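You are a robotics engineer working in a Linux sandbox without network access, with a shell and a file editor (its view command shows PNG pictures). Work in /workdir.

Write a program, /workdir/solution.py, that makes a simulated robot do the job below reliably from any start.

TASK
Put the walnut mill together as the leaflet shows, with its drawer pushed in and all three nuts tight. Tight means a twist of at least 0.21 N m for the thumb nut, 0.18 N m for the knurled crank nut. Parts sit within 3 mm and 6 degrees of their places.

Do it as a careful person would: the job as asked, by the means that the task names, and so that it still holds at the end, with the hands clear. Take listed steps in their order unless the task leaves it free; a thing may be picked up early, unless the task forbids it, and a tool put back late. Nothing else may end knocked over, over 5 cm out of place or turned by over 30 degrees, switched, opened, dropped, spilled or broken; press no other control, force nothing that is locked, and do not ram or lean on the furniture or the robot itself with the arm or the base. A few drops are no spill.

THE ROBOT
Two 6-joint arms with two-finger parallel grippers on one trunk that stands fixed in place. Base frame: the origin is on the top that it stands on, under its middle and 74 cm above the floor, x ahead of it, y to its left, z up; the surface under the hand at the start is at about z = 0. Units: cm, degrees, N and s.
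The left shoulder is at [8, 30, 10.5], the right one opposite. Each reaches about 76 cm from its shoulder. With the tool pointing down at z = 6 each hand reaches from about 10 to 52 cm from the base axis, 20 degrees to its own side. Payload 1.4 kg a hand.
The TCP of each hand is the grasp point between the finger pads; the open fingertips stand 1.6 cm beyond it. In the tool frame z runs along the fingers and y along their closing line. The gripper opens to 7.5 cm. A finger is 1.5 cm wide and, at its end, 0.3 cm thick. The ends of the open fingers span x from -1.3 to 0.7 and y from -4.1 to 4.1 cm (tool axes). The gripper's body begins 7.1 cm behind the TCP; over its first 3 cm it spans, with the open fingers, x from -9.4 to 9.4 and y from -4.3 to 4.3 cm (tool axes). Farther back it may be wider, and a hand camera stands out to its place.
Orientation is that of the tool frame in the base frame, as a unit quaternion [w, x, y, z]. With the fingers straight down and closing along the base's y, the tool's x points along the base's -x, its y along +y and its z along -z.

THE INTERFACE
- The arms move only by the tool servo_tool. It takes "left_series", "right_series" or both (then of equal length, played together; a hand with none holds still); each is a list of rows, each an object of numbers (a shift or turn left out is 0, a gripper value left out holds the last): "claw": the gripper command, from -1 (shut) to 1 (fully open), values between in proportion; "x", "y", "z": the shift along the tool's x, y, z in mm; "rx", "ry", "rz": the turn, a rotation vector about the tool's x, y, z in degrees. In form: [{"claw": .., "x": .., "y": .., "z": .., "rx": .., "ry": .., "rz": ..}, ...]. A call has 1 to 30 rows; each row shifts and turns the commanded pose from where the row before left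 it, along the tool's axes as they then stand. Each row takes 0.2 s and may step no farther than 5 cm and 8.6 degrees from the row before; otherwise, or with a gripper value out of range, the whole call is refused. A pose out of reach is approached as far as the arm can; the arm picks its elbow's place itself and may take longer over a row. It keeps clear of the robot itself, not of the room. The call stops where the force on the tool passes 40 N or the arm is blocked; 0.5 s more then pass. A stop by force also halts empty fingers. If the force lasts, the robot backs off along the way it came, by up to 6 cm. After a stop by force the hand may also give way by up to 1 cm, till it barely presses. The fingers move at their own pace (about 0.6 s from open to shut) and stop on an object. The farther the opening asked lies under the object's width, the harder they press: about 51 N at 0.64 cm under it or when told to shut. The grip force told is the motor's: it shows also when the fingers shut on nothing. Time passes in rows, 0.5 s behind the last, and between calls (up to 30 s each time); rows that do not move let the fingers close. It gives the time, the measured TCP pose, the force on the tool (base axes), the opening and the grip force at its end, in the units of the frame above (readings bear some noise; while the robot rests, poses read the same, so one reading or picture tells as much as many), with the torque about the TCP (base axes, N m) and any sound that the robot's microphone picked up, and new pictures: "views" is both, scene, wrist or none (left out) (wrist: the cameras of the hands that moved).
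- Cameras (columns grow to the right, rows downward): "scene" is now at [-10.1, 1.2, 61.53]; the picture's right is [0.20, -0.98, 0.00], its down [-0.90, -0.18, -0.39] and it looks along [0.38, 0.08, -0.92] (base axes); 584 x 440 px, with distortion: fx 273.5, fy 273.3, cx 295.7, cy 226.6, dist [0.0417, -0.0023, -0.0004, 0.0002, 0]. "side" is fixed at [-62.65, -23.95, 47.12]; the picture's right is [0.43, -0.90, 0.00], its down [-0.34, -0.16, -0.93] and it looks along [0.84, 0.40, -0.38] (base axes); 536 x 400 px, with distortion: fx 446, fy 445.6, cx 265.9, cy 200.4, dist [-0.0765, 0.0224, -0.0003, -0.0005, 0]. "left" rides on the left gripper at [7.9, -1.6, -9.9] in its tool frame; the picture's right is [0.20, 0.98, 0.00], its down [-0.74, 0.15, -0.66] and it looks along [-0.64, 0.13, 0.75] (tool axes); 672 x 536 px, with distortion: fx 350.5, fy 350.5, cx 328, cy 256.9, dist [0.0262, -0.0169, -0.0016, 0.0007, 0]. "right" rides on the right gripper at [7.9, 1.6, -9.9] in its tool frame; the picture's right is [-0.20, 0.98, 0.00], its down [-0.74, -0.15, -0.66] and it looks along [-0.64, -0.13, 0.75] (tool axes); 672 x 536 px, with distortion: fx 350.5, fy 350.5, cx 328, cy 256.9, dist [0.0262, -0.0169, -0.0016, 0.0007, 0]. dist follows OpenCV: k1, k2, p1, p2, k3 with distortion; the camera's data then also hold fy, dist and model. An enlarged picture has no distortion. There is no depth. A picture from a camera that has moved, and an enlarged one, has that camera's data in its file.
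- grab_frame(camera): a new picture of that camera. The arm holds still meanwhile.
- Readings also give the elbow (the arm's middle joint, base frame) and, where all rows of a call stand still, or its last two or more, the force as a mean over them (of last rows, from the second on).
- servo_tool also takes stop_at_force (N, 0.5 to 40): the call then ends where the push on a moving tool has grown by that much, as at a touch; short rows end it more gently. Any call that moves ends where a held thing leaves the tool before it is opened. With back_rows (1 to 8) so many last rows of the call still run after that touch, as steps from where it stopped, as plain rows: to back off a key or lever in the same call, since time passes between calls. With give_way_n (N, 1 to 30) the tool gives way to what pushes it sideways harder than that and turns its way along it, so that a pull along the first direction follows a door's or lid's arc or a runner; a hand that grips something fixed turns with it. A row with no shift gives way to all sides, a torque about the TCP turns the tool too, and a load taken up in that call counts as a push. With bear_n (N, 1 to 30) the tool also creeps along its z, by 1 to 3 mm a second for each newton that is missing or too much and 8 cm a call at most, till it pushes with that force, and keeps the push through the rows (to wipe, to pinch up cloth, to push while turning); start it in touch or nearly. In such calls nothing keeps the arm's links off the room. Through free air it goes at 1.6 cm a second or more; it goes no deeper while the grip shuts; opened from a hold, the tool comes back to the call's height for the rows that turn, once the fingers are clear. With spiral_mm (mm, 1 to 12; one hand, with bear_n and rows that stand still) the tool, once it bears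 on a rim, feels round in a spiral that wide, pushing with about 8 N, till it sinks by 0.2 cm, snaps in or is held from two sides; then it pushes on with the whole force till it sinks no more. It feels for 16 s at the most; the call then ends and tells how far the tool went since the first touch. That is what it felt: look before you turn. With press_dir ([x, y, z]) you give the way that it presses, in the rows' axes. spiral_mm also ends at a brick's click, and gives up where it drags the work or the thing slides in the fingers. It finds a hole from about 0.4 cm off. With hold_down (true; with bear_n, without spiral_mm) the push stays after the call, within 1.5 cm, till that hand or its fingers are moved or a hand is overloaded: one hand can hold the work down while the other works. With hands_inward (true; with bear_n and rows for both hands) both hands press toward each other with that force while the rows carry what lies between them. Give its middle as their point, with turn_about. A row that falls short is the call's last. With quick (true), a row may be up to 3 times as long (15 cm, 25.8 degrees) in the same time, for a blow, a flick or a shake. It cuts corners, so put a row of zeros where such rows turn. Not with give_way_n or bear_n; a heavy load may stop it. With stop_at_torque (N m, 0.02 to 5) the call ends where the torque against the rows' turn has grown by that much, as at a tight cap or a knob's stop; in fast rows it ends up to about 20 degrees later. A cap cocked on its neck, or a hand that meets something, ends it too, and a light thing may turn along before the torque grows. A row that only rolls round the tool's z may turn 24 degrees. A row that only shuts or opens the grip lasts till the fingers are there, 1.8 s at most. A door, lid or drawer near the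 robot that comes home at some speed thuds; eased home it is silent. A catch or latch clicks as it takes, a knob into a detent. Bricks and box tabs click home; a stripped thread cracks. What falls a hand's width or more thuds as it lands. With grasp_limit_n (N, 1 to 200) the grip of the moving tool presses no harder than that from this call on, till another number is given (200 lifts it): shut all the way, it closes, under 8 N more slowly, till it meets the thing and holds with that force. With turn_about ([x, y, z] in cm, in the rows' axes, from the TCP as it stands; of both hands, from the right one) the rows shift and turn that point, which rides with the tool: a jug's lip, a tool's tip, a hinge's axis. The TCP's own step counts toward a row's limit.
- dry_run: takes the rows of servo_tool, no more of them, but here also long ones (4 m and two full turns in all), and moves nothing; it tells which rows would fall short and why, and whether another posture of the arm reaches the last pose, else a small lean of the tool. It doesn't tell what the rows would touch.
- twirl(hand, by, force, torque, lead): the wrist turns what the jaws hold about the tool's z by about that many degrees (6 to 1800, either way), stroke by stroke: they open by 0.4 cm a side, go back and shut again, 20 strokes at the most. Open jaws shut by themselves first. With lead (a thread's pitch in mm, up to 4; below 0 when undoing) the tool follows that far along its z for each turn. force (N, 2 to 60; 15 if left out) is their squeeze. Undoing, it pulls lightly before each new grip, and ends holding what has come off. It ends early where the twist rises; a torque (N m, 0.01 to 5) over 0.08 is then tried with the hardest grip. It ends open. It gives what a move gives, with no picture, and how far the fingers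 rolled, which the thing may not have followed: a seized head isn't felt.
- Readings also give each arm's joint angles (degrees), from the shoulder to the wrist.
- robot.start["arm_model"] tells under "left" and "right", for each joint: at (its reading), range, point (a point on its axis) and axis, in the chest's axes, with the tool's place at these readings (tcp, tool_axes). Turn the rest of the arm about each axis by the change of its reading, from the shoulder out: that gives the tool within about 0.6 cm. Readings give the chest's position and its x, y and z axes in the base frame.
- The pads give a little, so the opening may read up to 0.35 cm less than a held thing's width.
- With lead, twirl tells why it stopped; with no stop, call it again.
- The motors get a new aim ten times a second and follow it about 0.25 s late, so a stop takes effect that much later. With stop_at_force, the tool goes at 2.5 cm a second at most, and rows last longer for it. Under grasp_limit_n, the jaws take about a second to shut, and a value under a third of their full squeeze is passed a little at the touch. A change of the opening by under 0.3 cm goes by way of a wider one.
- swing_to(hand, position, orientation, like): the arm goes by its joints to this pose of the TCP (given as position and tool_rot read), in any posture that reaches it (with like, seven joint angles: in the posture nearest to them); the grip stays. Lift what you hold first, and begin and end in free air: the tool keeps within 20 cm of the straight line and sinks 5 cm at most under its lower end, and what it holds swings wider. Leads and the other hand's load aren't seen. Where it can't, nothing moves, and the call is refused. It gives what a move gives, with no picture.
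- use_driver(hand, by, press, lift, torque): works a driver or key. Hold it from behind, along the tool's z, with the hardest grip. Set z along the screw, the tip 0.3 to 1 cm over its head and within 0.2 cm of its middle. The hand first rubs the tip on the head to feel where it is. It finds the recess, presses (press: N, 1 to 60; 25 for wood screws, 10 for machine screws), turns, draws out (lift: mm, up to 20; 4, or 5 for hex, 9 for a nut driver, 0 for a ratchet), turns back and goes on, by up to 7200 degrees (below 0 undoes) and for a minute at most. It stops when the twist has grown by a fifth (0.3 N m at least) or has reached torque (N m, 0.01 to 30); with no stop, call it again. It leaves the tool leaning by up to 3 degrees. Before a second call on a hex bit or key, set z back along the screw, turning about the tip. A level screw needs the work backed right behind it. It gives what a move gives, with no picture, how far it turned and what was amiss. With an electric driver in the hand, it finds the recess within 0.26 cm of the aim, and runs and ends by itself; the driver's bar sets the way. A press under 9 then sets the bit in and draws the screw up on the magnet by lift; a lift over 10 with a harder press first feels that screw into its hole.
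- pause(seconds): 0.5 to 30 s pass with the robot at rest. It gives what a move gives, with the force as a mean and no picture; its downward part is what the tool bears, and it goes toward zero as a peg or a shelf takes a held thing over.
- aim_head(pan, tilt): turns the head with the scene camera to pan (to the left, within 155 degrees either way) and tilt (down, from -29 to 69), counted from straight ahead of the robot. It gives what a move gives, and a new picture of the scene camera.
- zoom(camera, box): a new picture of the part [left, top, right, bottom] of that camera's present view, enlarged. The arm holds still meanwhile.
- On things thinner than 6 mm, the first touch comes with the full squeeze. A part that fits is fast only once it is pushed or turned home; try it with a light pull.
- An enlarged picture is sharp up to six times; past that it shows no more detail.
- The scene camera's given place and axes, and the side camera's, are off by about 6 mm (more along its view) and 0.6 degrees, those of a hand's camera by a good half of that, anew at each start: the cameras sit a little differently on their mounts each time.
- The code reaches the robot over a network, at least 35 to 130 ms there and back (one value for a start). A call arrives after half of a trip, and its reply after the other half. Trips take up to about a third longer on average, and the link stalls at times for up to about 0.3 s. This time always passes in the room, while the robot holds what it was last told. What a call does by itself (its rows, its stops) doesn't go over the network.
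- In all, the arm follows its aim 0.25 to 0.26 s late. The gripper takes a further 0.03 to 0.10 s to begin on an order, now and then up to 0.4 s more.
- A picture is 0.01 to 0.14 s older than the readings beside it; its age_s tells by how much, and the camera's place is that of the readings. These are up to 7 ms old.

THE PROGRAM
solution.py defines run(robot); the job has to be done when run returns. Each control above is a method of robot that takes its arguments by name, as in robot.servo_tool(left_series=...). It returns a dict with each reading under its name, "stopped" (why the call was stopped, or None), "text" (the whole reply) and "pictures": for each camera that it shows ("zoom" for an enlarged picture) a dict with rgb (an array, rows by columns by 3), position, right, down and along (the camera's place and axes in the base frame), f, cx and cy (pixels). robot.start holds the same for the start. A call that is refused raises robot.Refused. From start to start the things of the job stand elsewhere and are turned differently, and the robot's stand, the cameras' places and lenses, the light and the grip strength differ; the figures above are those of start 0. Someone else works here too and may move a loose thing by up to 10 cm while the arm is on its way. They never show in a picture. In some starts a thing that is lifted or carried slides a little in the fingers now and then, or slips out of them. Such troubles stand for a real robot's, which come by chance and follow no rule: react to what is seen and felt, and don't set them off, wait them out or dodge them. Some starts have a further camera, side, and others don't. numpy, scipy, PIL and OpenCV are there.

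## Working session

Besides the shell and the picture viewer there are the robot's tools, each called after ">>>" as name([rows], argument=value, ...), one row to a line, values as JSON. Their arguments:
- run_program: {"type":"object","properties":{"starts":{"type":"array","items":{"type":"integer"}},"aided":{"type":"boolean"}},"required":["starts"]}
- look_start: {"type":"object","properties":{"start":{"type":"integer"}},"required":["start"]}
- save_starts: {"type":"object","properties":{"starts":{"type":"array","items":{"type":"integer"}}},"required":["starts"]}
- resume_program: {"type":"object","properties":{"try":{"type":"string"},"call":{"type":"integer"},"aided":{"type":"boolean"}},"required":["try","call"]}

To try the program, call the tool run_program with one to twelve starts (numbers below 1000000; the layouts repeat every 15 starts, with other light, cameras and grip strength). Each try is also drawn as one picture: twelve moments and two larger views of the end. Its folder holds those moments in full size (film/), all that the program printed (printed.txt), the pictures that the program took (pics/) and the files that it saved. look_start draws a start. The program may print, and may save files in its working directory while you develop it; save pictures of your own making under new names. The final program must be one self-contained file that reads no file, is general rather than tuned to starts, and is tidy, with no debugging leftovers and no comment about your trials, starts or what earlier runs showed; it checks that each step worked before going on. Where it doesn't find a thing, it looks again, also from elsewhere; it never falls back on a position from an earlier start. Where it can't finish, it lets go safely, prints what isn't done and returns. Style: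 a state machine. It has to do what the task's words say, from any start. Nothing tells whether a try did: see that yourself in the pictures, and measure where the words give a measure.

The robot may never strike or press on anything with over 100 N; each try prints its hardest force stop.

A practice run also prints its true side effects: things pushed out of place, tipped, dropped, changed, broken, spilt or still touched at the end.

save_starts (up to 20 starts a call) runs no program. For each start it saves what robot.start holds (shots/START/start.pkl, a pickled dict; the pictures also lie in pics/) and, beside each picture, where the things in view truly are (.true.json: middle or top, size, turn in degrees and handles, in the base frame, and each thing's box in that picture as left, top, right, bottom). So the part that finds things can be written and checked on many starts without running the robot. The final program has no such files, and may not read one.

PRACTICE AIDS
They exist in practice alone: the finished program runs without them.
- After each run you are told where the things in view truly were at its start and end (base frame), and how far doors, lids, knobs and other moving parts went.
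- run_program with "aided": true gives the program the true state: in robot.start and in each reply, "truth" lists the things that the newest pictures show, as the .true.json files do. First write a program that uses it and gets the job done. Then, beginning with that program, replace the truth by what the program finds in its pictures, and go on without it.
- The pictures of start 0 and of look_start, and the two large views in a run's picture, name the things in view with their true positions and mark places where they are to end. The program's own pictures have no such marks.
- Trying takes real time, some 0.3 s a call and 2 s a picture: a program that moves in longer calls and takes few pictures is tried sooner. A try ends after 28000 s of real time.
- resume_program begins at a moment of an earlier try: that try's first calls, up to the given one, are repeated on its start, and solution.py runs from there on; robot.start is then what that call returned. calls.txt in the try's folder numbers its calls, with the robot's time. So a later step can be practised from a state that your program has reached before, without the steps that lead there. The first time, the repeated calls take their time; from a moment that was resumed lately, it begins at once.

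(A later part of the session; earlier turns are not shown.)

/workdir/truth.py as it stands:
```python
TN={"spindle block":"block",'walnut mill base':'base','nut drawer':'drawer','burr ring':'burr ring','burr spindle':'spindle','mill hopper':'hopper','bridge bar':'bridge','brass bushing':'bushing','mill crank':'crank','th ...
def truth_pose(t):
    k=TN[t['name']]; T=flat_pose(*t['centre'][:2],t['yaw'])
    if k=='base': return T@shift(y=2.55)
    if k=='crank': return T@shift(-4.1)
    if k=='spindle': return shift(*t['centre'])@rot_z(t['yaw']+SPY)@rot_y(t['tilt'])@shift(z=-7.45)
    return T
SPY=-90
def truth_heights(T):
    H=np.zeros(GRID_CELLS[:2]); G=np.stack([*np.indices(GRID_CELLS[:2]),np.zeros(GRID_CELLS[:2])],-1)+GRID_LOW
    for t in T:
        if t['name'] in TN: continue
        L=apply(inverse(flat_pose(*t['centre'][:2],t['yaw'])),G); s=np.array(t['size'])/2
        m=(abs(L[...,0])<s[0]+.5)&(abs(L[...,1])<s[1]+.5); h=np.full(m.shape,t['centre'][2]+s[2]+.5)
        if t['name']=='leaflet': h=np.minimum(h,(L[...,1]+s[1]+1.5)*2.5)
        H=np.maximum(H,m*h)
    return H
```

```bash
cd /workdir; ls; wc -l src/*.py hooks.py dev.py; cat build.sh; cat ed.py; cat tr.sh
```

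```text
__pycache__
bak
build.sh
dev.py
ed.py
exp
hooks.py
keep
mont.py
ortho.py
pics
plot.py
runs
shots
solution.py
src
start0
tr.sh
truth.py
  243 src/s10_geom.py
  202 src/s20_shapes.py
   47 src/s25_parts.py
  151 src/s28_frames.py
  210 src/s30_fit.py
  185 src/s40_arm.py
   81 src/s45_kinds.py
  281 src/s50_plan.py
  191 src/s70_skills.py
   99 src/s80_job.py
  116 hooks.py
   83 dev.py
 1889 total
#!/bin/bash
# usage: build.sh "dict(cfg)" [experiment file]   |  build.sh final
cd /workdir
if [ "$1" = final ]; then cat src/s*.py > solution.py; else { cat src/s*.py hooks.py $2; echo "CFG=$1"; } > solution.py; fi
python3 -m py_compile solution.py && wc -l solution.py
def sub(f,*pairs):
    f='/workdir/'+f; s=open(f).read()
    for a,b in zip(pairs[::2],pairs[1::2]):
        assert s.count(a)==1,(f,s.count(a),a[:80])
        s=s.replace(a,b)
    open(f,'w').write(s)
def between(f,a,b,new):
    """replace from a up to (not including) b; b None = end"""
    f='/workdir/'+f; s=open(f).read(); assert s.count(a)==1,(f,s.count(a),a)
    i=s.index(a); j=len(s) if b is None else s.index(b,i+1)
    open(f,'w').write(s[:i]+new+s[j:])
#!/bin/bash
# tr.sh run start pattern [from] [to]
awk -v a=${4:-0} -v b=${5:-99999} '($1+0>=a && $1+0<=b)' /workdir/runs/$(printf %03d $((10#$1)))_start$2/trace.txt | grep -E "${3:-.}" | sed -E 's/ +/ /g; s/\[ /[/g; s/ \]/]/g; s/([ [-])0\./\1./g' | cut -c1-${W:-200}
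```

```bash
cd /workdir; cat src/s10_geom.py src/s20_shapes.py src/s25_parts.py
```

```text
import math
import time
from functools import cached_property

import cv2
import numpy as np
from scipy import fft, ndimage
from scipy.sparse.csgraph import dijkstra
from scipy.spatial import ConvexHull
from scipy.spatial.distance import cdist
from scipy.spatial.transform import Rotation

# ----------------------------------------------------------------------------
# Geometry. Lengths are in cm, angles in degrees, poses are 4 x 4 matrices.
# ----------------------------------------------------------------------------

UP = np.array([0.0, 0.0, 1.0])
SIDES = ("left", "right")


def vec(*values):
    return np.array(values, float)


def norm(v):
    return float(np.linalg.norm(v))


def unit(v):
    return np.asarray(v, float) / max(norm(v), 1e-12)


def wrap(angle, period=360.0):
    return (angle + period / 2) % period - period / 2


def turn(rotvec):
    """The rotation matrix of a rotation vector."""
    return cv2.Rodrigues(np.radians(np.asarray(rotvec, float)))[0]


def rotvec_of(rot):
    return Rotation.from_matrix(rot[:3, :3]).as_rotvec(degrees=True)


def pose(rot=None, at=(0, 0, 0)):
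    out = np.eye(4)
    if rot is not None:
        out[:3, :3] = rot[:3, :3]
    out[:3, 3] = at
    return out


def shift(x=0.0, y=0.0, z=0.0):
    return pose(None, (x, y, z))


def moved(poses, by):
    """One or many poses, shifted along the base's axes."""
    out = np.array(poses)
    out[..., :3, 3] += by
    return out


def hinge(axis, angle):
    """Poses turned about a coordinate axis by one or many angles."""
    out = np.zeros(np.shape(angle) + (4, 4)) + np.eye(4)
    i, j = (axis + 1) % 3, (axis + 2) % 3
    out[..., i, i] = out[..., j, j] = np.cos(np.radians(angle))
    out[..., j, i] = np.sin(np.radians(angle))
    out[..., i, j] = -out[..., j, i]
    return out


def rot_x(angle):
    return hinge(0, angle)


def rot_y(angle):
    return hinge(1, angle)


def rot_z(angle):
    return hinge(2, angle)


def flat_pose(x, y, yaw=0.0, z=0.0):
    return shift(x, y, z) @ rot_z(yaw)


def twisted(twist):
    """The pose of six numbers: a shift and a rotation vector."""
    return pose(turn(twist[3:]), twist[:3])


def twist_of(t):
    return vec(*t[:3, 3], *rotvec_of(t))


def twist_map(t):
    """Takes a small twist of a frame to the twist of the pose t that hangs on it."""
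    out = np.kron(np.eye(2), t[:3, :3].T)
    out[:3, 3:] = np.radians(t[:3, :3].T @ np.cross(np.eye(3), t[:3, 3]).T)
    return out


def inverse(t):
    return np.linalg.inv(t)


def apply(t, points):
    """Points moved by one pose, or by each of many."""
    turned = np.asarray(points, float) @ np.swapaxes(t[..., :3, :3], -1, -2)
    return turned + (t[:3, 3] if t.ndim == 2 else t[..., None, :3, 3])


def yaw_of(t):
    return math.degrees(math.atan2(t[1, 0] - t[0, 1], t[0, 0] + t[1, 1]))


def bearing(v):
    return math.degrees(math.atan2(v[1], v[0]))


def heading(angle):
    return vec(math.cos(math.radians(angle)), math.sin(math.radians(angle)), 0)


def angle_between(a, b):
    return math.degrees(math.atan2(norm(np.cross(a, b)), float(np.dot(a, b))))


def tilt_of(t):
    return angle_between(t[:3, 2], UP)


def gap(a, b):
    """How far two poses lie apart: distance and angle."""
    return norm(a[:3, 3] - b[:3, 3]), norm(rotvec_of(a[:3, :3].T @ b[:3, :3]))


def blend(a, b, share):
    rot = a[:3, :3] @ turn(share * rotvec_of(a[:3, :3].T @ b[:3, :3]))
    return pose(rot, a[:3, 3] + share * (b[:3, 3] - a[:3, 3]))


def aligning(a, b):
    """The least rotation that takes the direction a to b."""
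    return turn(unit(np.cross(a, b)) * angle_between(a, b))


def turned_about(rot, point):
    return pose(rot, point - rot[:3, :3] @ point)


DOWN = pose(np.diag([-1.0, 1.0, -1.0]))


def tool_pose(at, azimuth, lean=0.0):
    """The tool at a point, its fingers leaning from straight down toward an azimuth."""
    return pose(rot_z(azimuth) @ rot_y(-lean) @ DOWN, at)


# ----------------------------------------------------------------------------
# Kinematics. Joints: swivel, shoulder, elbow, pitch, yaw, roll, counted alike for both arms.
# ----------------------------------------------------------------------------

ROOT = {"left": vec(6, 30, 10.5), "right": vec(6, -30, 10.5)}
SHOULDER_OUT, UPPER_ARM, FOREARM, FOREARM_RISE = 2.0, 26.4, 24.5, 6.0
WRIST, HAND, HAND_OFFSET = 7.4, 16.63, 4.4
JOINT_LOW = {"left": vec(-173, -88, 16, -88, -88, -118), "right": vec(-148, -88, 16, -88, -88, -118)}
JOINT_HIGH = {"left": vec(148, 118, 175, 88, 88, 118), "right": vec(173, 118, 175, 88, 88, 118)}


def joints_from_reading(side, reading):
    mirror = 1.0 if side == "right" else -1.0
    a = reading
    return vec(mirror * a[0], a[1], a[3], a[4], mirror * (a[5] - 90), mirror * a[6])


def links(side, q):
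    """For one or many postures, the frames of swivel, upper arm, forearm, wrist, hand root, hand and tool."""
    q = np.moveaxis(np.asarray(q, float), -1, 0)
    swivel = shift(*ROOT[side]) @ rot_z(q[0])
    upper = swivel @ moved(rot_y(q[1]), (SHOULDER_OUT, 0, 0))
    fore = upper @ moved(rot_y(q[2] - 90), (0, 0, UPPER_ARM))
    wrist = fore @ moved(rot_y(q[3] - 90), (FOREARM, 0, FOREARM_RISE))
    root = wrist @ moved(rot_x(-q[4]), (0, 0, -WRIST))
    hand = root @ rot_z(-q[5])
    tool = hand @ pose(DOWN, (-HAND_OFFSET, 0, -HAND))
    return swivel, upper, fore, wrist, root, hand, tool


def forward(side, q):
    return links(side, q)[-1]


def solve(side, tools):
    """The joint angles for one or many tool poses; where the arm is too short, the elbow is past its end."""
    tools = np.asarray(tools, float)
    x, z = tools[..., :3, 0], tools[..., :3, 2]
    w = tools[..., :3, 3] - HAND_OFFSET * x - HAND * z - ROOT[side]
    swivel = np.arctan2(w[..., 1], w[..., 0])
    c, s = np.cos(swivel), np.sin(swivel)
    z_out, z_side = z[..., 0] * c + z[..., 1] * s, z[..., 1] * c - z[..., 0] * s
    x_out, x_side = x[..., 0] * c + x[..., 1] * s, x[..., 1] * c - x[..., 0] * s
    lean = np.arctan2(z_out, -z[..., 2])
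    yaw = -np.arcsin(np.clip(z_side, -1, 1))
    x_ahead = x_out * np.cos(lean) + x[..., 2] * np.sin(lean)
    x_up = x[..., 2] * np.cos(lean) - x_out * np.sin(lean)
    roll = np.arctan2(x_side * np.cos(yaw) - x_up * np.sin(yaw), -x_ahead)
    out = np.hypot(w[..., 0], w[..., 1]) - WRIST * np.sin(lean) - SHOULDER_OUT
    up = w[..., 2] + WRIST * np.cos(lean)
    fore = math.hypot(FOREARM, FOREARM_RISE)
    bend = np.arccos(np.clip((out ** 2 + up ** 2 - UPPER_ARM ** 2 - fore ** 2) / (2 * UPPER_ARM * fore), -1, 1))
    shoulder = np.arctan2(out, up) - np.arctan2(fore * np.sin(bend), UPPER_ARM + fore * np.cos(bend))
    elbow = bend + math.atan2(FOREARM_RISE, FOREARM)
    pitch = math.pi - lean - shoulder - elbow
    return np.degrees(np.stack([swivel, shoulder, elbow, pitch, yaw, roll], -1))


def joint_room(side, q):
    """How many degrees the joints keep from their ends (negative: out of reach)."""
    return np.minimum(q - JOINT_LOW[side], JOINT_HIGH[side] - q).min(-1)


def read_tool(reply, side):
    w, x, y, z = reply[side + "_tool_rot"]
    return pose(Rotation.from_quat([x, y, z, w]).as_matrix(), reply[side + "_position"])


def row_between(a, b):
    """The servo row that takes the commanded pose a to b."""
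    step = inverse(a) @ b
    return dict(zip(("x", "y", "z", "rx", "ry", "rz"), map(float, (*step[:3, 3] * 10, *rotvec_of(step)))))


def jacobian(side, q):
    """The tool's shift (cm) and turn (degrees), in base axes, for a degree of each joint."""
    *frames, tool = links(side, q)
    axes = np.array([sign * f[:3, k] for f, k, sign in zip(frames, (2, 1, 1, 1, 0, 2), (1, 1, 1, 1, -1, -1))])
    arms = tool[:3, 3] - np.array([f[:3, 3] for f in frames])
    return np.vstack([np.radians(np.cross(axes, arms)).T, axes.T])


# ----------------------------------------------------------------------------
# Solid models: they give the edges to look for, what hides what, and clearances.
# ----------------------------------------------------------------------------

EDGE_STEP = 0.12


class Solid:
    """A primitive at a pose within its shape, less the primitives cut out of it."""

    def __init__(self, low, high, at, cuts, colour):
        self.low, self.high = np.asarray(low, float), np.asarray(high, float)
        self.at = np.eye(4) if at is None else at
        self.back = inverse(self.at)
        self.cuts, self.colour = cuts, colour

    def contains(self, points):
        inside = self.fills(apply(self.back, points))
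        for cut in self.cuts:
            inside[inside] = ~cut.contains(points[inside])
        return inside

    def blocks(self, points, eye):
        """Which of the points this solid hides from the eye."""
        local = apply(self.back, points)
        ray = apply(self.back, eye) - local + 1e-9
        a, b = (self.low - local) / ray, (self.high - local) / ray
        enter = np.maximum(np.minimum(a, b).max(1), 0)
        leave = np.minimum(np.maximum(a, b).min(1), 1)
        hit = leave > enter
        if hit.any():
            share = enter[hit, None] + (leave - enter)[hit, None] * np.linspace(0.01, 0.99, 24)
            hit[hit] = self.contains(points[hit, None] + share[..., None] * (eye - points[hit, None])).any(1)
        return hit

    def placed(self, points, tangents):
        points, tangents = np.vstack([np.zeros((0, 3))] + points), np.vstack([np.zeros((0, 3))] + tangents)
        return apply(self.at, points), tangents @ self.at[:3, :3].T

    def lines(self, pairs):
        points, tangents = [], []
        for a, b in pairs:
            n = max(1, round(norm(b - a) / EDGE_STEP))
            points.append(a + (b - a) * ((np.arange(n) + 0.5) / n)[:, None])
            tangents.append(np.tile(unit(b - a), (n, 1)))
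        return self.placed(points, tangents)

    def outline(self, eye):
        return self.lines([])


class Prism(Solid):
    """The convex solid between two polygons whose corners correspond."""

    def __init__(self, first, second, at=None, cuts=(), colour=None):
        self.first, self.second = np.array(first, float), np.array(second, float)
        self.corners = np.vstack([self.first, self.second])
        self.planes = np.unique(ConvexHull(self.corners).equations.round(6), axis=0)
        super().__init__(self.corners.min(0), self.corners.max(0), at, cuts, colour)

    def fills(self, local):
        return (local @ self.planes[:, :3].T < -self.planes[:, 3]).all(-1)

    def creases(self):
        a, b = self.first, self.second
        return self.lines([*zip(a, b), *zip(a, np.roll(a, 1, 0)), *zip(b, np.roll(b, 1, 0))])


def box(x, y, z, **more):
    """A box; each extent is a pair of bounds or a half width."""
    (x0, x1), (y0, y1), (z0, z1) = [e if isinstance(e, tuple) else (-e, e) for e in (x, y, z)]
    plan = [(x0, y0), (x1, y0), (x1, y1), (x0, y1)]
    return Prism([(*p, z0) for p in plan], [(*p, z1) for p in plan], **more)


class Lathe(Solid):
    """A solid of revolution about z, from (radius, height) pairs in rising order."""

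    def __init__(self, *profile, at=None, cuts=(), colour=None):
        self.radii, self.heights = np.array(profile, float).T
        self.heights = self.heights + 1e-6 * np.arange(len(profile))
        r = self.radii.max()
        ring = np.array([heading(a) for a in range(0, 360, 20)])
        self.corners = np.vstack([ring * r + UP * z for r, z in profile])
        super().__init__((-r, -r, self.heights[0]), (r, r, self.heights[-1]), at, cuts, colour)

    def fills(self, local):
        return np.hypot(local[..., 0], local[..., 1]) < np.interp(local[..., 2], self.heights, self.radii, 0, 0)

    def creases(self):
        points, tangents = [], []
        for r, z in zip(self.radii, self.heights):
            a = np.linspace(0, 2 * math.pi, max(12, round(2 * math.pi * r / EDGE_STEP)), endpoint=False)
            points.append(np.stack([r * np.cos(a), r * np.sin(a), z + 0 * a], 1))
            tangents.append(np.stack([-np.sin(a), np.cos(a), 0 * a], 1))
        return self.placed(points, tangents)

    def outline(self, eye):
        eye = apply(self.back, eye)
        pairs = []
        for r0, r1, z0, z1 in zip(self.radii, self.radii[1:], self.heights, self.heights[1:]):
            cosine = (r0 + (r1 - r0) * (eye[2] - z0) / (z1 - z0)) / max(norm(eye[:2]), 1e-6)
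            if abs(cosine) < 1 and z1 - z0 > 0.15:
                for sign in (-1, 1):
                    way = heading(bearing(eye) + sign * math.degrees(math.acos(cosine)))
                    pairs.append((way * r0 + UP * z0, way * r1 + UP * z1))
        return self.lines(pairs)


class Shape:
    """A union of solids. Edges within the vague solids are not looked for."""

    def __init__(self, *solids, vague=()):
        self.solids, self.vague = solids, vague
        self.corners = np.vstack([apply(s.at, s.corners) for s in solids])
        self.low, self.high = self.corners.min(0), self.corners.max(0)
        self.middle = (self.low + self.high) / 2
        self.radius = float(np.linalg.norm(self.corners - self.middle, axis=1).max())
        self.cell = min(0.3, self.radius / 20)

    def contains(self, points):
        return np.any([s.contains(points) for s in self.solids], 0)

    def on_surface(self, pieces, creased):
        """Of candidate edge points, those on the surface, with tangents and outward directions."""
        points, tangents = (np.vstack(column) for column in zip(*pieces))
        u = np.cross(tangents, (0.53, 0.31, 0.79))
        u /= np.linalg.norm(u, axis=1, keepdims=True)
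        a = np.linspace(0, 2 * math.pi, 36 if creased else 8, endpoint=False)[:, None]
        around = u[:, None] * np.cos(a) + np.cross(tangents, u)[:, None] * np.sin(a)
        inside = self.contains(points[:, None] + 0.015 * around)
        share = inside.mean(1)
        keep = (share > 0.05) & (share < 0.95) & (abs(share - 0.5) > 0.09 if creased else True)
        for solid in self.vague:
            keep &= ~solid.contains(points)
        out = -(around * inside[..., None]).sum(1)[keep]
        return points[keep], tangents[keep], out / (np.linalg.norm(out, axis=1, keepdims=True) + 1e-9)

    @cached_property
    def creases(self):
        return self.on_surface([p.creases() for s in self.solids for p in (s, *s.cuts)], True)

    def edges(self, eye):
        outline = self.on_surface([s.outline(eye) for s in self.solids], False)
        return [np.vstack(pair) for pair in zip(self.creases, outline)]

    def blocks(self, points, eye):
        ray = points - eye
        share = np.clip(ray @ (self.middle - eye) / (ray ** 2).sum(1), 0, 1)
        open_ = np.flatnonzero(np.linalg.norm(eye + share[:, None] * ray - self.middle, axis=1) < self.radius)
        hidden = np.zeros(len(points), bool)
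        for solid in self.solids:
            if len(open_):
                hit = solid.blocks(points[open_], eye)
                hidden[open_[hit]] = True
                open_ = open_[~hit]
        return hidden

    @cached_property
    def field(self):
        """The first grid point, the signed distances on the grid, and points on the skin."""
        half = np.ceil(((self.high - self.low) / 2 + 1.5) / self.cell)
        axes = [m + self.cell * np.arange(-n, n + 1) for m, n in zip(self.middle, half)]
        grid = np.stack(np.meshgrid(*axes, indexing="ij"), -1)
        inside = self.contains(grid)
        depth = ndimage.distance_transform_edt(inside)
        signed = np.where(inside, 0.5 - depth, ndimage.distance_transform_edt(~inside) - 0.5) * self.cell
        skin = grid[depth == 1]
        skin = skin[np.argsort(-np.linalg.norm(skin - self.middle, axis=1))]
        first = np.unique(np.floor(skin / (self.radius / 3.2)), axis=0, return_index=True)[1]
        return grid[0, 0, 0].copy(), signed.astype(np.float32), skin[first]

    @property
    def skin(self):
        return self.field[2]

    def distance(self, points):
        origin, signed, _ = self.field
        index = (points - origin) / self.cell
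        held = np.clip(index, 0, np.array(signed.shape) - 1)
        near = ndimage.map_coordinates(signed, held.T, order=1)
        return near + 0.8 * self.cell * np.linalg.norm(index - held, axis=1)


class Balls:
    """A rough shape of spheres."""

    def __init__(self, centres, radii):
        self.centres, self.radii = centres, radii

    def blocks(self, points, eye):
        offsets = self.centres - eye
        apart = np.linalg.norm(offsets, axis=1) > self.radii + 2
        length = np.linalg.norm(points - eye, axis=1, keepdims=True)
        along = (points - eye) / length @ offsets[apart].T
        aside = (offsets[apart] ** 2).sum(1) - along ** 2
        return ((aside < self.radii[apart] ** 2) & (along > 0) & (along < length)).any(1)

    def distance(self, points):
        return (cdist(points, self.centres) - self.radii).min(1)


# ----------------------------------------------------------------------------
# The mill's parts. Each has its origin on its axis, at its lower end; the front is toward -y.
# ----------------------------------------------------------------------------

POSTS = (5.38, -5.38)


def rod(radius, low, high, **more):
    return Lathe((radius, low), (radius, high), **more)


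def nut_shape(radius, bore, colour):
    return Shape(Lathe((0.92, 0), (0.92, 0.5), (radius, 0.5), (radius, 1.4), cuts=[rod(bore, 0, 1.4)], colour=colour))


BASE = Shape(
    box(7.47, (-11.48, 6.36), (0, 1.52), colour="red wood"),
    box(6.21, 6.03, (1.52, 9.3), cuts=[box(4.6, (-7, 5), (1.5, 6.0)), rod(2.1, 5, 9.4)], colour="red wood"),
    box(6.86, 6.43, (9.3, 9.8), cuts=[rod(2.0, 9.3, 9.8)], colour="green"),
    rod(3.5, 9.8, 10.6, cuts=[rod(2.69, 9.8, 10.6), box(0.47, 4, (9.8, 10.601))], colour="green"),
    rod(0.88, 6.2, 7.8, cuts=[rod(0.45, 6.6, 7.8)], colour="brass"),
    *[Lathe((0.4, 9.8), (0.4, 18.7), (0.3, 18.85), at=shift(x), colour="steel") for x in POSTS])
DRAWER = Shape(
    box(4.4, (-3.8, 6.65), (0, 3.95), cuts=[box(4.05, (-3.45, 6.3), (0.3, 3.95))], colour="pale wood"),
    box(5.2, (-4.6, -3.8), (0, 4.5), colour="red wood"),
    Lathe((0.9, -6.65), (0.9, -5.75), (0.4, -5.75), (0.4, -4.6), at=shift(z=2.4) @ rot_x(-90), colour="brass"))
RING = Shape(
    rod(2.6, 0, 2, cuts=[rod(1.85, 0, 2)], colour="iron"),
    *[box(0.39, reach, (0, 0.8), colour="iron") for reach in ((2.5, 3.3), (-3.3, -2.5))])
SPINDLE = Shape(
    Lathe((0.4, 0), (0.4, 3.1), (1.65, 3.1), (0.85, 5.5), (0.6, 5.5), (0.6, 12.6), colour="steel"),
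    box(0.4, 0.4, (12.6, 13.3), colour="steel"),
    rod(0.3, 13.3, 14.9, colour="steel"))
HOPPER = Shape(Lathe((3.3, 0), (3.3, 1.2), (3.1, 1.2), (4.3, 4.2), (4.3, 5.4), colour="cream",
                     cuts=[Lathe((2.68, 0), (2.68, 1.2), (4.0, 4.2), (4.0, 5.4))]))
BRIDGE = Shape(box(6.8, 1.5, (0, 1), cuts=[rod(0.96, 0, 1), *[rod(0.48, 0, 1, at=shift(x)) for x in POSTS]],
                   colour="green"))
BUSHING = Shape(Lathe((0.87, 0), (0.87, 1), (1.3, 1), (1.3, 2.1), cuts=[rod(0.65, 0, 2.1)], colour="brass"))
CRANK = Shape(
    rod(1.3, 0, 0.8, cuts=[box(0.43, 0.43, (0, 0.8))], colour="green"),
    box((0.9, 9.3), 0.82, (0, 0.7), colour="green"),
    Lathe((0.6, 0.7), (1.26, 2.15), (1.26, 3.75), (0.8, 4.4), at=shift(8.25), colour="pale wood"))
THUMB_NUT = nut_shape(1.48, 0.48, "black")
CRANK_NUT = nut_shape(1.27, 0.385, "steel")
BLOCK = Shape(box(3.5, 3.5, (0, 3), cuts=[rod(0.48, 0, 3)], colour="pale wood"))
```

```bash
cd /workdir; cat src/s28_frames.py src/s30_fit.py
```

```text
# ----------------------------------------------------------------------------
# Where things are: a tree of frames, estimated together by one Kalman filter.
# ----------------------------------------------------------------------------


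class Belief:
    """The joint covariance of all frames that are in doubt."""

    def __init__(self):
        self.slots = {}
        self.covariance = np.zeros((0, 0))

    def widen(self, frame, covariance):
        if frame not in self.slots:
            self.slots[frame] = slice(len(self.covariance), len(self.covariance) + len(covariance))
            self.covariance = np.pad(self.covariance, (0, len(covariance)))
        self.covariance[self.slots[frame], self.slots[frame]] += covariance

    def fade(self, frame, keep):
        if frame in self.slots:
            self.covariance[:, self.slots[frame]] *= keep
            self.covariance.T[:, self.slots[frame]] *= keep

    def freedom(self, frames):
        """How the frames' twists, and all estimates with them, follow from independent unit errors."""
        choice = np.zeros((6 * len(frames), len(self.covariance)))
        for k, frame in enumerate(frames):
            choice[6 * k:6 * k + 6, self.slots[frame]] = frame.basis
        values, axes = np.linalg.eigh(choice @ self.covariance @ choice.T)
        axes, sizes = axes[:, values > 1e-8], np.sqrt(values[values > 1e-8])
        return axes * sizes, self.covariance @ choice.T @ axes / sizes

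    def update(self, gain, state, covariance):
        for frame, slot in self.slots.items():
            frame.nudge(gain[slot] @ state)
        self.covariance += gain @ (covariance - np.eye(len(state))) @ gain.T
        self.covariance = (self.covariance + self.covariance.T) / 2


class Frame:
    """A pose that hangs on a parent frame. The one without a parent is the robot's base."""

    basis = np.eye(6)

    def __init__(self, parent=None, local=None):
        self.parent, self.local = parent, np.eye(4) if local is None else local
        self.belief = Belief() if parent is None else parent.belief

    @property
    def world(self):
        return self.local if self.parent is None else self.parent.world @ self.local

    @property
    def place(self):
        return self.world[:3, 3].copy()

    def within(self, other):
        return inverse(other.world) @ self.world

    def hangs_on(self, other):
        return self is other or (self.parent is not None and self.parent.hangs_on(other))

    def nudge(self, change):
        self.local = self.local @ twisted(change)

    def put(self, parent, world=None):
        """Hangs it on a parent, where it is or at a new pose, free of doubt."""
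        self.local = inverse(parent.world) @ (self.world if world is None else world)
        self.parent = parent
        self.belief.fade(self, 0.0)
        return self

    def loosen(self, along, about, axes=None):
        """Adds doubt: so much along and about its own axes, or those of a given pose."""
        spread = np.diag(np.r_[np.broadcast_to(along, 3), np.broadcast_to(about, 3)])
        if axes is not None:
            spread = twist_map(inverse(axes) @ self.world) @ spread
        self.belief.widen(self, spread @ spread.T)
        return self

    def loosen_flat(self, along, about):
        """Adds the doubt of a thing that may have slid on the table."""
        return self.loosen((along, along, 0), (0, 0, about), shift(*self.place))


class Body(Frame):
    def __init__(self, shape, parent, local=None):
        super().__init__(parent, local)
        self.shape = shape

    @property
    def middle(self):
        return apply(self.world, self.shape.middle)

    @property
    def corners(self):
        return apply(self.world, self.shape.corners)

    def distance(self, points):
        return self.shape.distance(apply(inverse(self.world), points))


class Hand(Frame):
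    """The true tool pose: the motors' reading, corrected by what the pictures have taught about the arm.

    The errors are a passing twist, the misplacement of the stand and of each link, and each joint's offset and sag.
    """

    PASSING = np.repeat((0.06, 0.15), 3)
    LASTING = np.concatenate([np.repeat((0.7, 0.8) + 6 * (0.3, 0.3), 3), np.repeat((1.4, 1.0), 6)])

    def __init__(self, side, base, reading):
        super().__init__(base, reading)
        self.side, self.reading = side, reading
        self.errors = np.zeros(6 + len(self.LASTING))
        self.belief.widen(self, np.diag(np.r_[self.PASSING, self.LASTING] ** 2))
        self.read(reading)

    def slopes(self, reading):
        q = solve(self.side, reading)
        *frames, tool = links(self.side, q)
        by_joint = jacobian(self.side, q)
        own = np.kron(np.eye(2), tool[:3, :3].T) @ by_joint
        by_link = [twist_map(inverse(frame) @ tool) for frame in (shift(*ROOT[self.side]), *frames)]
        return np.hstack([np.eye(6), *by_link, own, own * by_joint[2] / 0.35])

    def read(self, reading):
        distance, angle = gap(self.reading, reading)
        keep = np.ones(len(self.errors))
        keep[:6] = 0.95 * math.exp(-distance / 25 - angle / 60)
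        self.errors *= keep
        self.belief.fade(self, keep)
        self.belief.widen(self, np.diag((1 - keep ** 2) * np.r_[self.PASSING, self.LASTING] ** 2))
        self.reading, self.basis = reading, self.slopes(reading)
        self.nudge(0.0)

    def nudge(self, change):
        self.errors += change
        self.local = self.reading @ twisted(self.basis @ self.errors)

    def shake(self, along, about):
        """Adds passing doubt."""
        self.belief.widen(self, np.diag(np.r_[np.repeat((along, about), 3), 0 * self.LASTING] ** 2))

    def reading_for(self, true):
        reading = true @ inverse(twisted(self.basis @ self.errors))
        for _ in range(2):
            reading = true @ inverse(twisted(self.slopes(reading) @ self.errors))
        return reading


# ----------------------------------------------------------------------------
# Fitting the models' edges to pictures.
# ----------------------------------------------------------------------------

BINS = 12
RANDOM = np.random.default_rng(0)


class Picture:
    """A picture without distortion, taken from a camera frame (x right, y down, z along)."""

    def __init__(self, rgb, focal, centre, camera):
        self.rgb, self.focal, self.centre, self.camera = rgb, focal, np.asarray(centre, float), camera
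        self.size = np.array(rgb.shape[1::-1])
        self.masked = np.zeros(rgb.shape[:2], np.uint8)

    @cached_property
    def tones(self):
        level = max(float(np.percentile(self.rgb[::4, ::4, 1], 90)), 40.0)
        return cv2.GaussianBlur(np.sqrt(self.rgb.astype(np.float32) / level + 0.04), (0, 0), 0.8)

    @cached_property
    def edge_gaps(self):
        """At half size, for each direction of an edge's normal, the distance to the nearest such edge."""
        edges, angle = find_edges(cv2.pyrDown(self.tones))
        gaps = [cv2.distanceTransform((~(edges & (abs(wrap(angle - 180 * k / BINS, 180)) < 17))).astype(np.uint8),
                                      cv2.DIST_L2, 3) for k in range(BINS)]
        return np.minimum(2 * np.array(gaps), 500)

    def project(self, points):
        seen = apply(inverse(self.camera.world), points)
        depth = np.maximum(seen[..., 2:], 0.01)
        return seen[..., :2] / depth * self.focal + self.centre, depth[..., 0]

    def shows(self, pixels, border=3):
        inside = ((pixels > border) & (pixels < self.size - 1 - border)).all(-1)
        at = pixels[inside].round().astype(int)
        inside[inside] = self.masked[at[:, 1], at[:, 0]] == 0
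        return inside


def find_edges(tones):
    """Thin edges above the picture's own grain, and the direction of the gradient."""
    dx, dy = cv2.Sobel(tones, cv2.CV_32F, 1, 0) / 8, cv2.Sobel(tones, cv2.CV_32F, 0, 1) / 8
    xx, yy, xy = (dx * dx).mean(2), (dy * dy).mean(2), (dx * dy).mean(2)
    angle = 0.5 * np.arctan2(2 * xy, xx - yy)
    strength = np.sqrt(np.hypot(xx - yy, 2 * xy))
    floor = 10000 * float(np.clip(2.2 * np.percentile(strength[::2, ::2], 40), 0.004, 0.009))
    edges = cv2.Canny((10000 * strength * np.cos(angle)).astype(np.int16),
                      (10000 * strength * np.sin(angle)).astype(np.int16), floor, 2 * floor, L2gradient=True)
    return edges > 0, np.degrees(angle)


class Sight:
    """The edge points of one body that one picture should show."""

    def __init__(self, picture, body, occluders, most=420):
        self.picture, self.body = picture, body
        world, eye = body.world, picture.camera.place
        points, tangents, out = body.shape.edges(apply(inverse(world), eye))
        pixels, depth = picture.project(apply(world, points))
        length = np.linalg.norm(picture.project(apply(world, points + EDGE_STEP * tangents))[0] - pixels, axis=1)
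        length = np.minimum(length, 40) * (picture.shows(pixels) & (depth > 2))
        spacing = max(3.0, length.sum() / (2 * most))
        keep = np.flatnonzero(np.diff(np.floor(np.cumsum(length) / spacing), prepend=0))
        for other in [body] + [o for o in occluders if o is not body]:
            back = inverse(other.world)
            keep = keep[~other.shape.blocks(apply(back @ world, points[keep] + 0.04 * out[keep]), apply(back, eye))]
        self.points, self.tangents = points[keep], tangents[keep]
        self.matched = np.zeros(len(keep), bool)

    def linearise(self, loose):
        """Pixels, their derivatives by the fit's state, and pixels per cm."""
        points = apply(self.body.world, self.points)
        camera = self.picture.camera
        pixels, depth = self.picture.project(points)
        slope = (pixels - self.picture.centre) / self.picture.focal
        axes = camera.world[:3, :3].T
        scale = self.picture.focal / depth
        by_point = (axes[None, :2] - slope[..., None] * axes[2]) * scale[:, None, None]
        by_twist = np.concatenate([by_point, np.radians(np.cross(points[:, None], by_point))], 2)
        twists = sum((self.body.hangs_on(frame) - camera.hangs_on(frame)) * twist_map(inverse(frame.world)) @ spread
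                     for frame, spread in loose.items())
        return pixels, by_twist @ twists, scale

    def normals(self):
        world = self.body.world
        along = (self.picture.project(apply(world, self.points + 0.01 * self.tangents))[0]
                 - self.picture.project(apply(world, self.points))[0])
        along /= np.linalg.norm(along, axis=1, keepdims=True) + 1e-12
        return np.stack([-along[:, 1], along[:, 0]], 1)

    def probe(self, pixels, reach):
        """Notes the picture's edges across each model edge: their offsets and how marked they are."""
        self.origin, self.normal = pixels, self.normals()
        along = np.stack([self.normal[:, 1], -self.normal[:, 0]], 1)
        steps = np.arange(-reach - 2, reach + 3)
        line = pixels[:, None] + steps[:, None] * self.normal[:, None]
        profile = np.mean([cv2.remap(self.picture.tones, (line + k * along[:, None]).astype(np.float32), None,
                                     cv2.INTER_LINEAR, borderMode=cv2.BORDER_REPLICATE)
                           for k in (-3, -1.5, 0, 1.5, 3)], 0)
        slope = np.sqrt(((profile[:, 2:] - profile[:, :-2]) ** 2).mean(2)) / 2
        before, here, after = slope[:, :-2], slope[:, 1:-1], slope[:, 2:]
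        grain = float(np.clip(4 * np.percentile(slope, 35), 0.006, 0.02))
        marked = ((here > before) & (here >= after)) * here ** 3 / (here ** 3 + grain ** 3)
        marked *= (here / (here.max(1, keepdims=True) + 1e-9)) ** 0.4
        offset = steps[2:-2] + np.clip(0.5 * (after - before) / np.maximum(2 * here - before - after, 1e-9), -1, 1)
        best = np.argsort(-marked, axis=1)[:, :4]
        self.offset, self.marked = np.take_along_axis(offset, best, 1), np.take_along_axis(marked, best, 1)

    def match(self, pixels, width):
        """For each point, how far off the likeliest edge lies, and how likely it is."""
        miss = self.offset - ((pixels - self.origin) * self.normal).sum(1)[:, None]
        likely = self.marked * np.exp(-0.5 * (miss / width[:, None]) ** 2)
        pick = np.arange(len(miss)), likely.argmax(1)
        return miss[pick], likely[pick]


class Fit:
    """Moves the frames, within their doubt, until the bodies' edges lie on the pictures' edges."""

    def __init__(self, pairs, occluders=()):
        self.pairs, self.occluders = pairs, occluders
        self.belief = pairs[0][1].belief
        frames = [f for f in self.belief.slots if any(b.hangs_on(f) != p.camera.hangs_on(f) for p, b in pairs)]
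        spread, self.gain = self.belief.freedom(frames)
        self.loose = dict(zip(frames, spread.reshape(len(frames), 6, -1)))
        self.first = {frame: frame.local.copy() for frame in frames}
        self.state = np.zeros(spread.shape[1])
        self.firmness = np.eye(len(self.state))
        self.look()

    def look(self):
        sights = [Sight(picture, body, self.occluders) for picture, body in self.pairs]
        self.sights = [s for s in sights if len(s.points) > 3]

    def set_state(self, state):
        self.state = state
        for frame, spread in self.loose.items():
            frame.local = self.first[frame] @ twisted(spread @ state)

    def undo(self):
        for frame in self.loose:
            frame.local = self.first[frame]
        return self

    def accept(self):
        self.undo()
        self.belief.update(self.gain, self.state, np.linalg.inv(self.firmness))
        return self

    def search(self, count=1500):
        """Anneals a cloud of guesses on the edge distances, then refines the best of them."""
        terms = []
        for sight in self.sights:
            pixels, slopes, _ = sight.linearise(self.loose)
            normal = sight.normals()
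            bins = np.round(np.arctan2(normal[:, 1], normal[:, 0]) * BINS / math.pi).astype(int) % BINS
            some = slice(None, None, 1 + sum(len(s.points) for s in self.sights) // 260)
            terms.append((sight.picture.edge_gaps, pixels[some], slopes[some], bins[some]))
        if not terms:
            return self
        slopes = np.concatenate([t[2] for t in terms]).reshape(-1, len(self.state))
        stiffness, axes = np.linalg.eigh(2 * slopes.T @ slopes / len(slopes))
        axes, stiffness = axes[:, stiffness > 1], stiffness[stiffness > 1]
        width = max(math.sqrt(stiffness.sum()) / 3.5, 3.0)
        here = self.state @ axes
        cloud = RANDOM.normal(size=(2 * count, len(stiffness))) * 1.2 - here
        cloud[0] = 0
        while len(stiffness):
            score = -0.004 * ((cloud + here) ** 2).sum(1)
            for gaps, pixels, slope, bins in terms:
                shifts = cloud @ (slope @ axes).reshape(-1, len(stiffness)).T
                at = (pixels + shifts.reshape(len(cloud), -1, 2)) / 2 + 0.5
                column = np.clip(at[..., 0].astype(int), 0, gaps.shape[2] - 1)
                row = np.clip(at[..., 1].astype(int), 0, gaps.shape[1] - 1)
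                score += (1 / (1 + (gaps[bins, row, column] / width) ** 2)).sum(1) * 2 / len(slopes)
            cloud = np.tile(cloud[np.argsort(-score)[:count // 15]], (15, 1))
            if width < 2.5:
                break
            width *= 0.7
            scatter = RANDOM.normal(size=cloud.shape) / np.sqrt(stiffness / (0.8 * width) ** 2 + 3)
            cloud[count // 15:] += scatter[count // 15:]
        self.set_state(self.state + axes @ cloud[0])
        self.look()
        return self.refine()

    def refine(self, widths=(6.0, 3.0, 1.5)):
        for width in widths:
            for step in range(4):
                self.firmness, pull = np.eye(len(self.state)), -self.state
                for sight in self.sights:
                    pixels, slopes, scale = sight.linearise(self.loose)
                    if step == 0:
                        sight.probe(pixels, int(2.5 * width) + 3)
                    miss, likely = sight.match(pixels, np.hypot(width * 0.85 ** step, 0.012 * scale))
                    sight.matched = likely > 0.3
                    weight = likely / (likely + 0.2) / (2 * np.hypot(0.6, 0.02 * scale)) ** 2
                    rows = np.einsum("nc,nck->nk", sight.normal, slopes)
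                    self.firmness += rows.T @ (rows * weight[:, None])
                    pull = pull + rows.T @ (weight * miss)
                self.set_state(self.state + np.linalg.solve(self.firmness, pull))
        return self

    def support(self, body=None, picture=None):
        """The share of the expected edge points that were found."""
        matched = [s.matched for s in self.sights if body in (None, s.body) and picture in (None, s.picture)]
        return sum(m.sum() for m in matched) / (sum(len(m) for m in matched) + 5)
```

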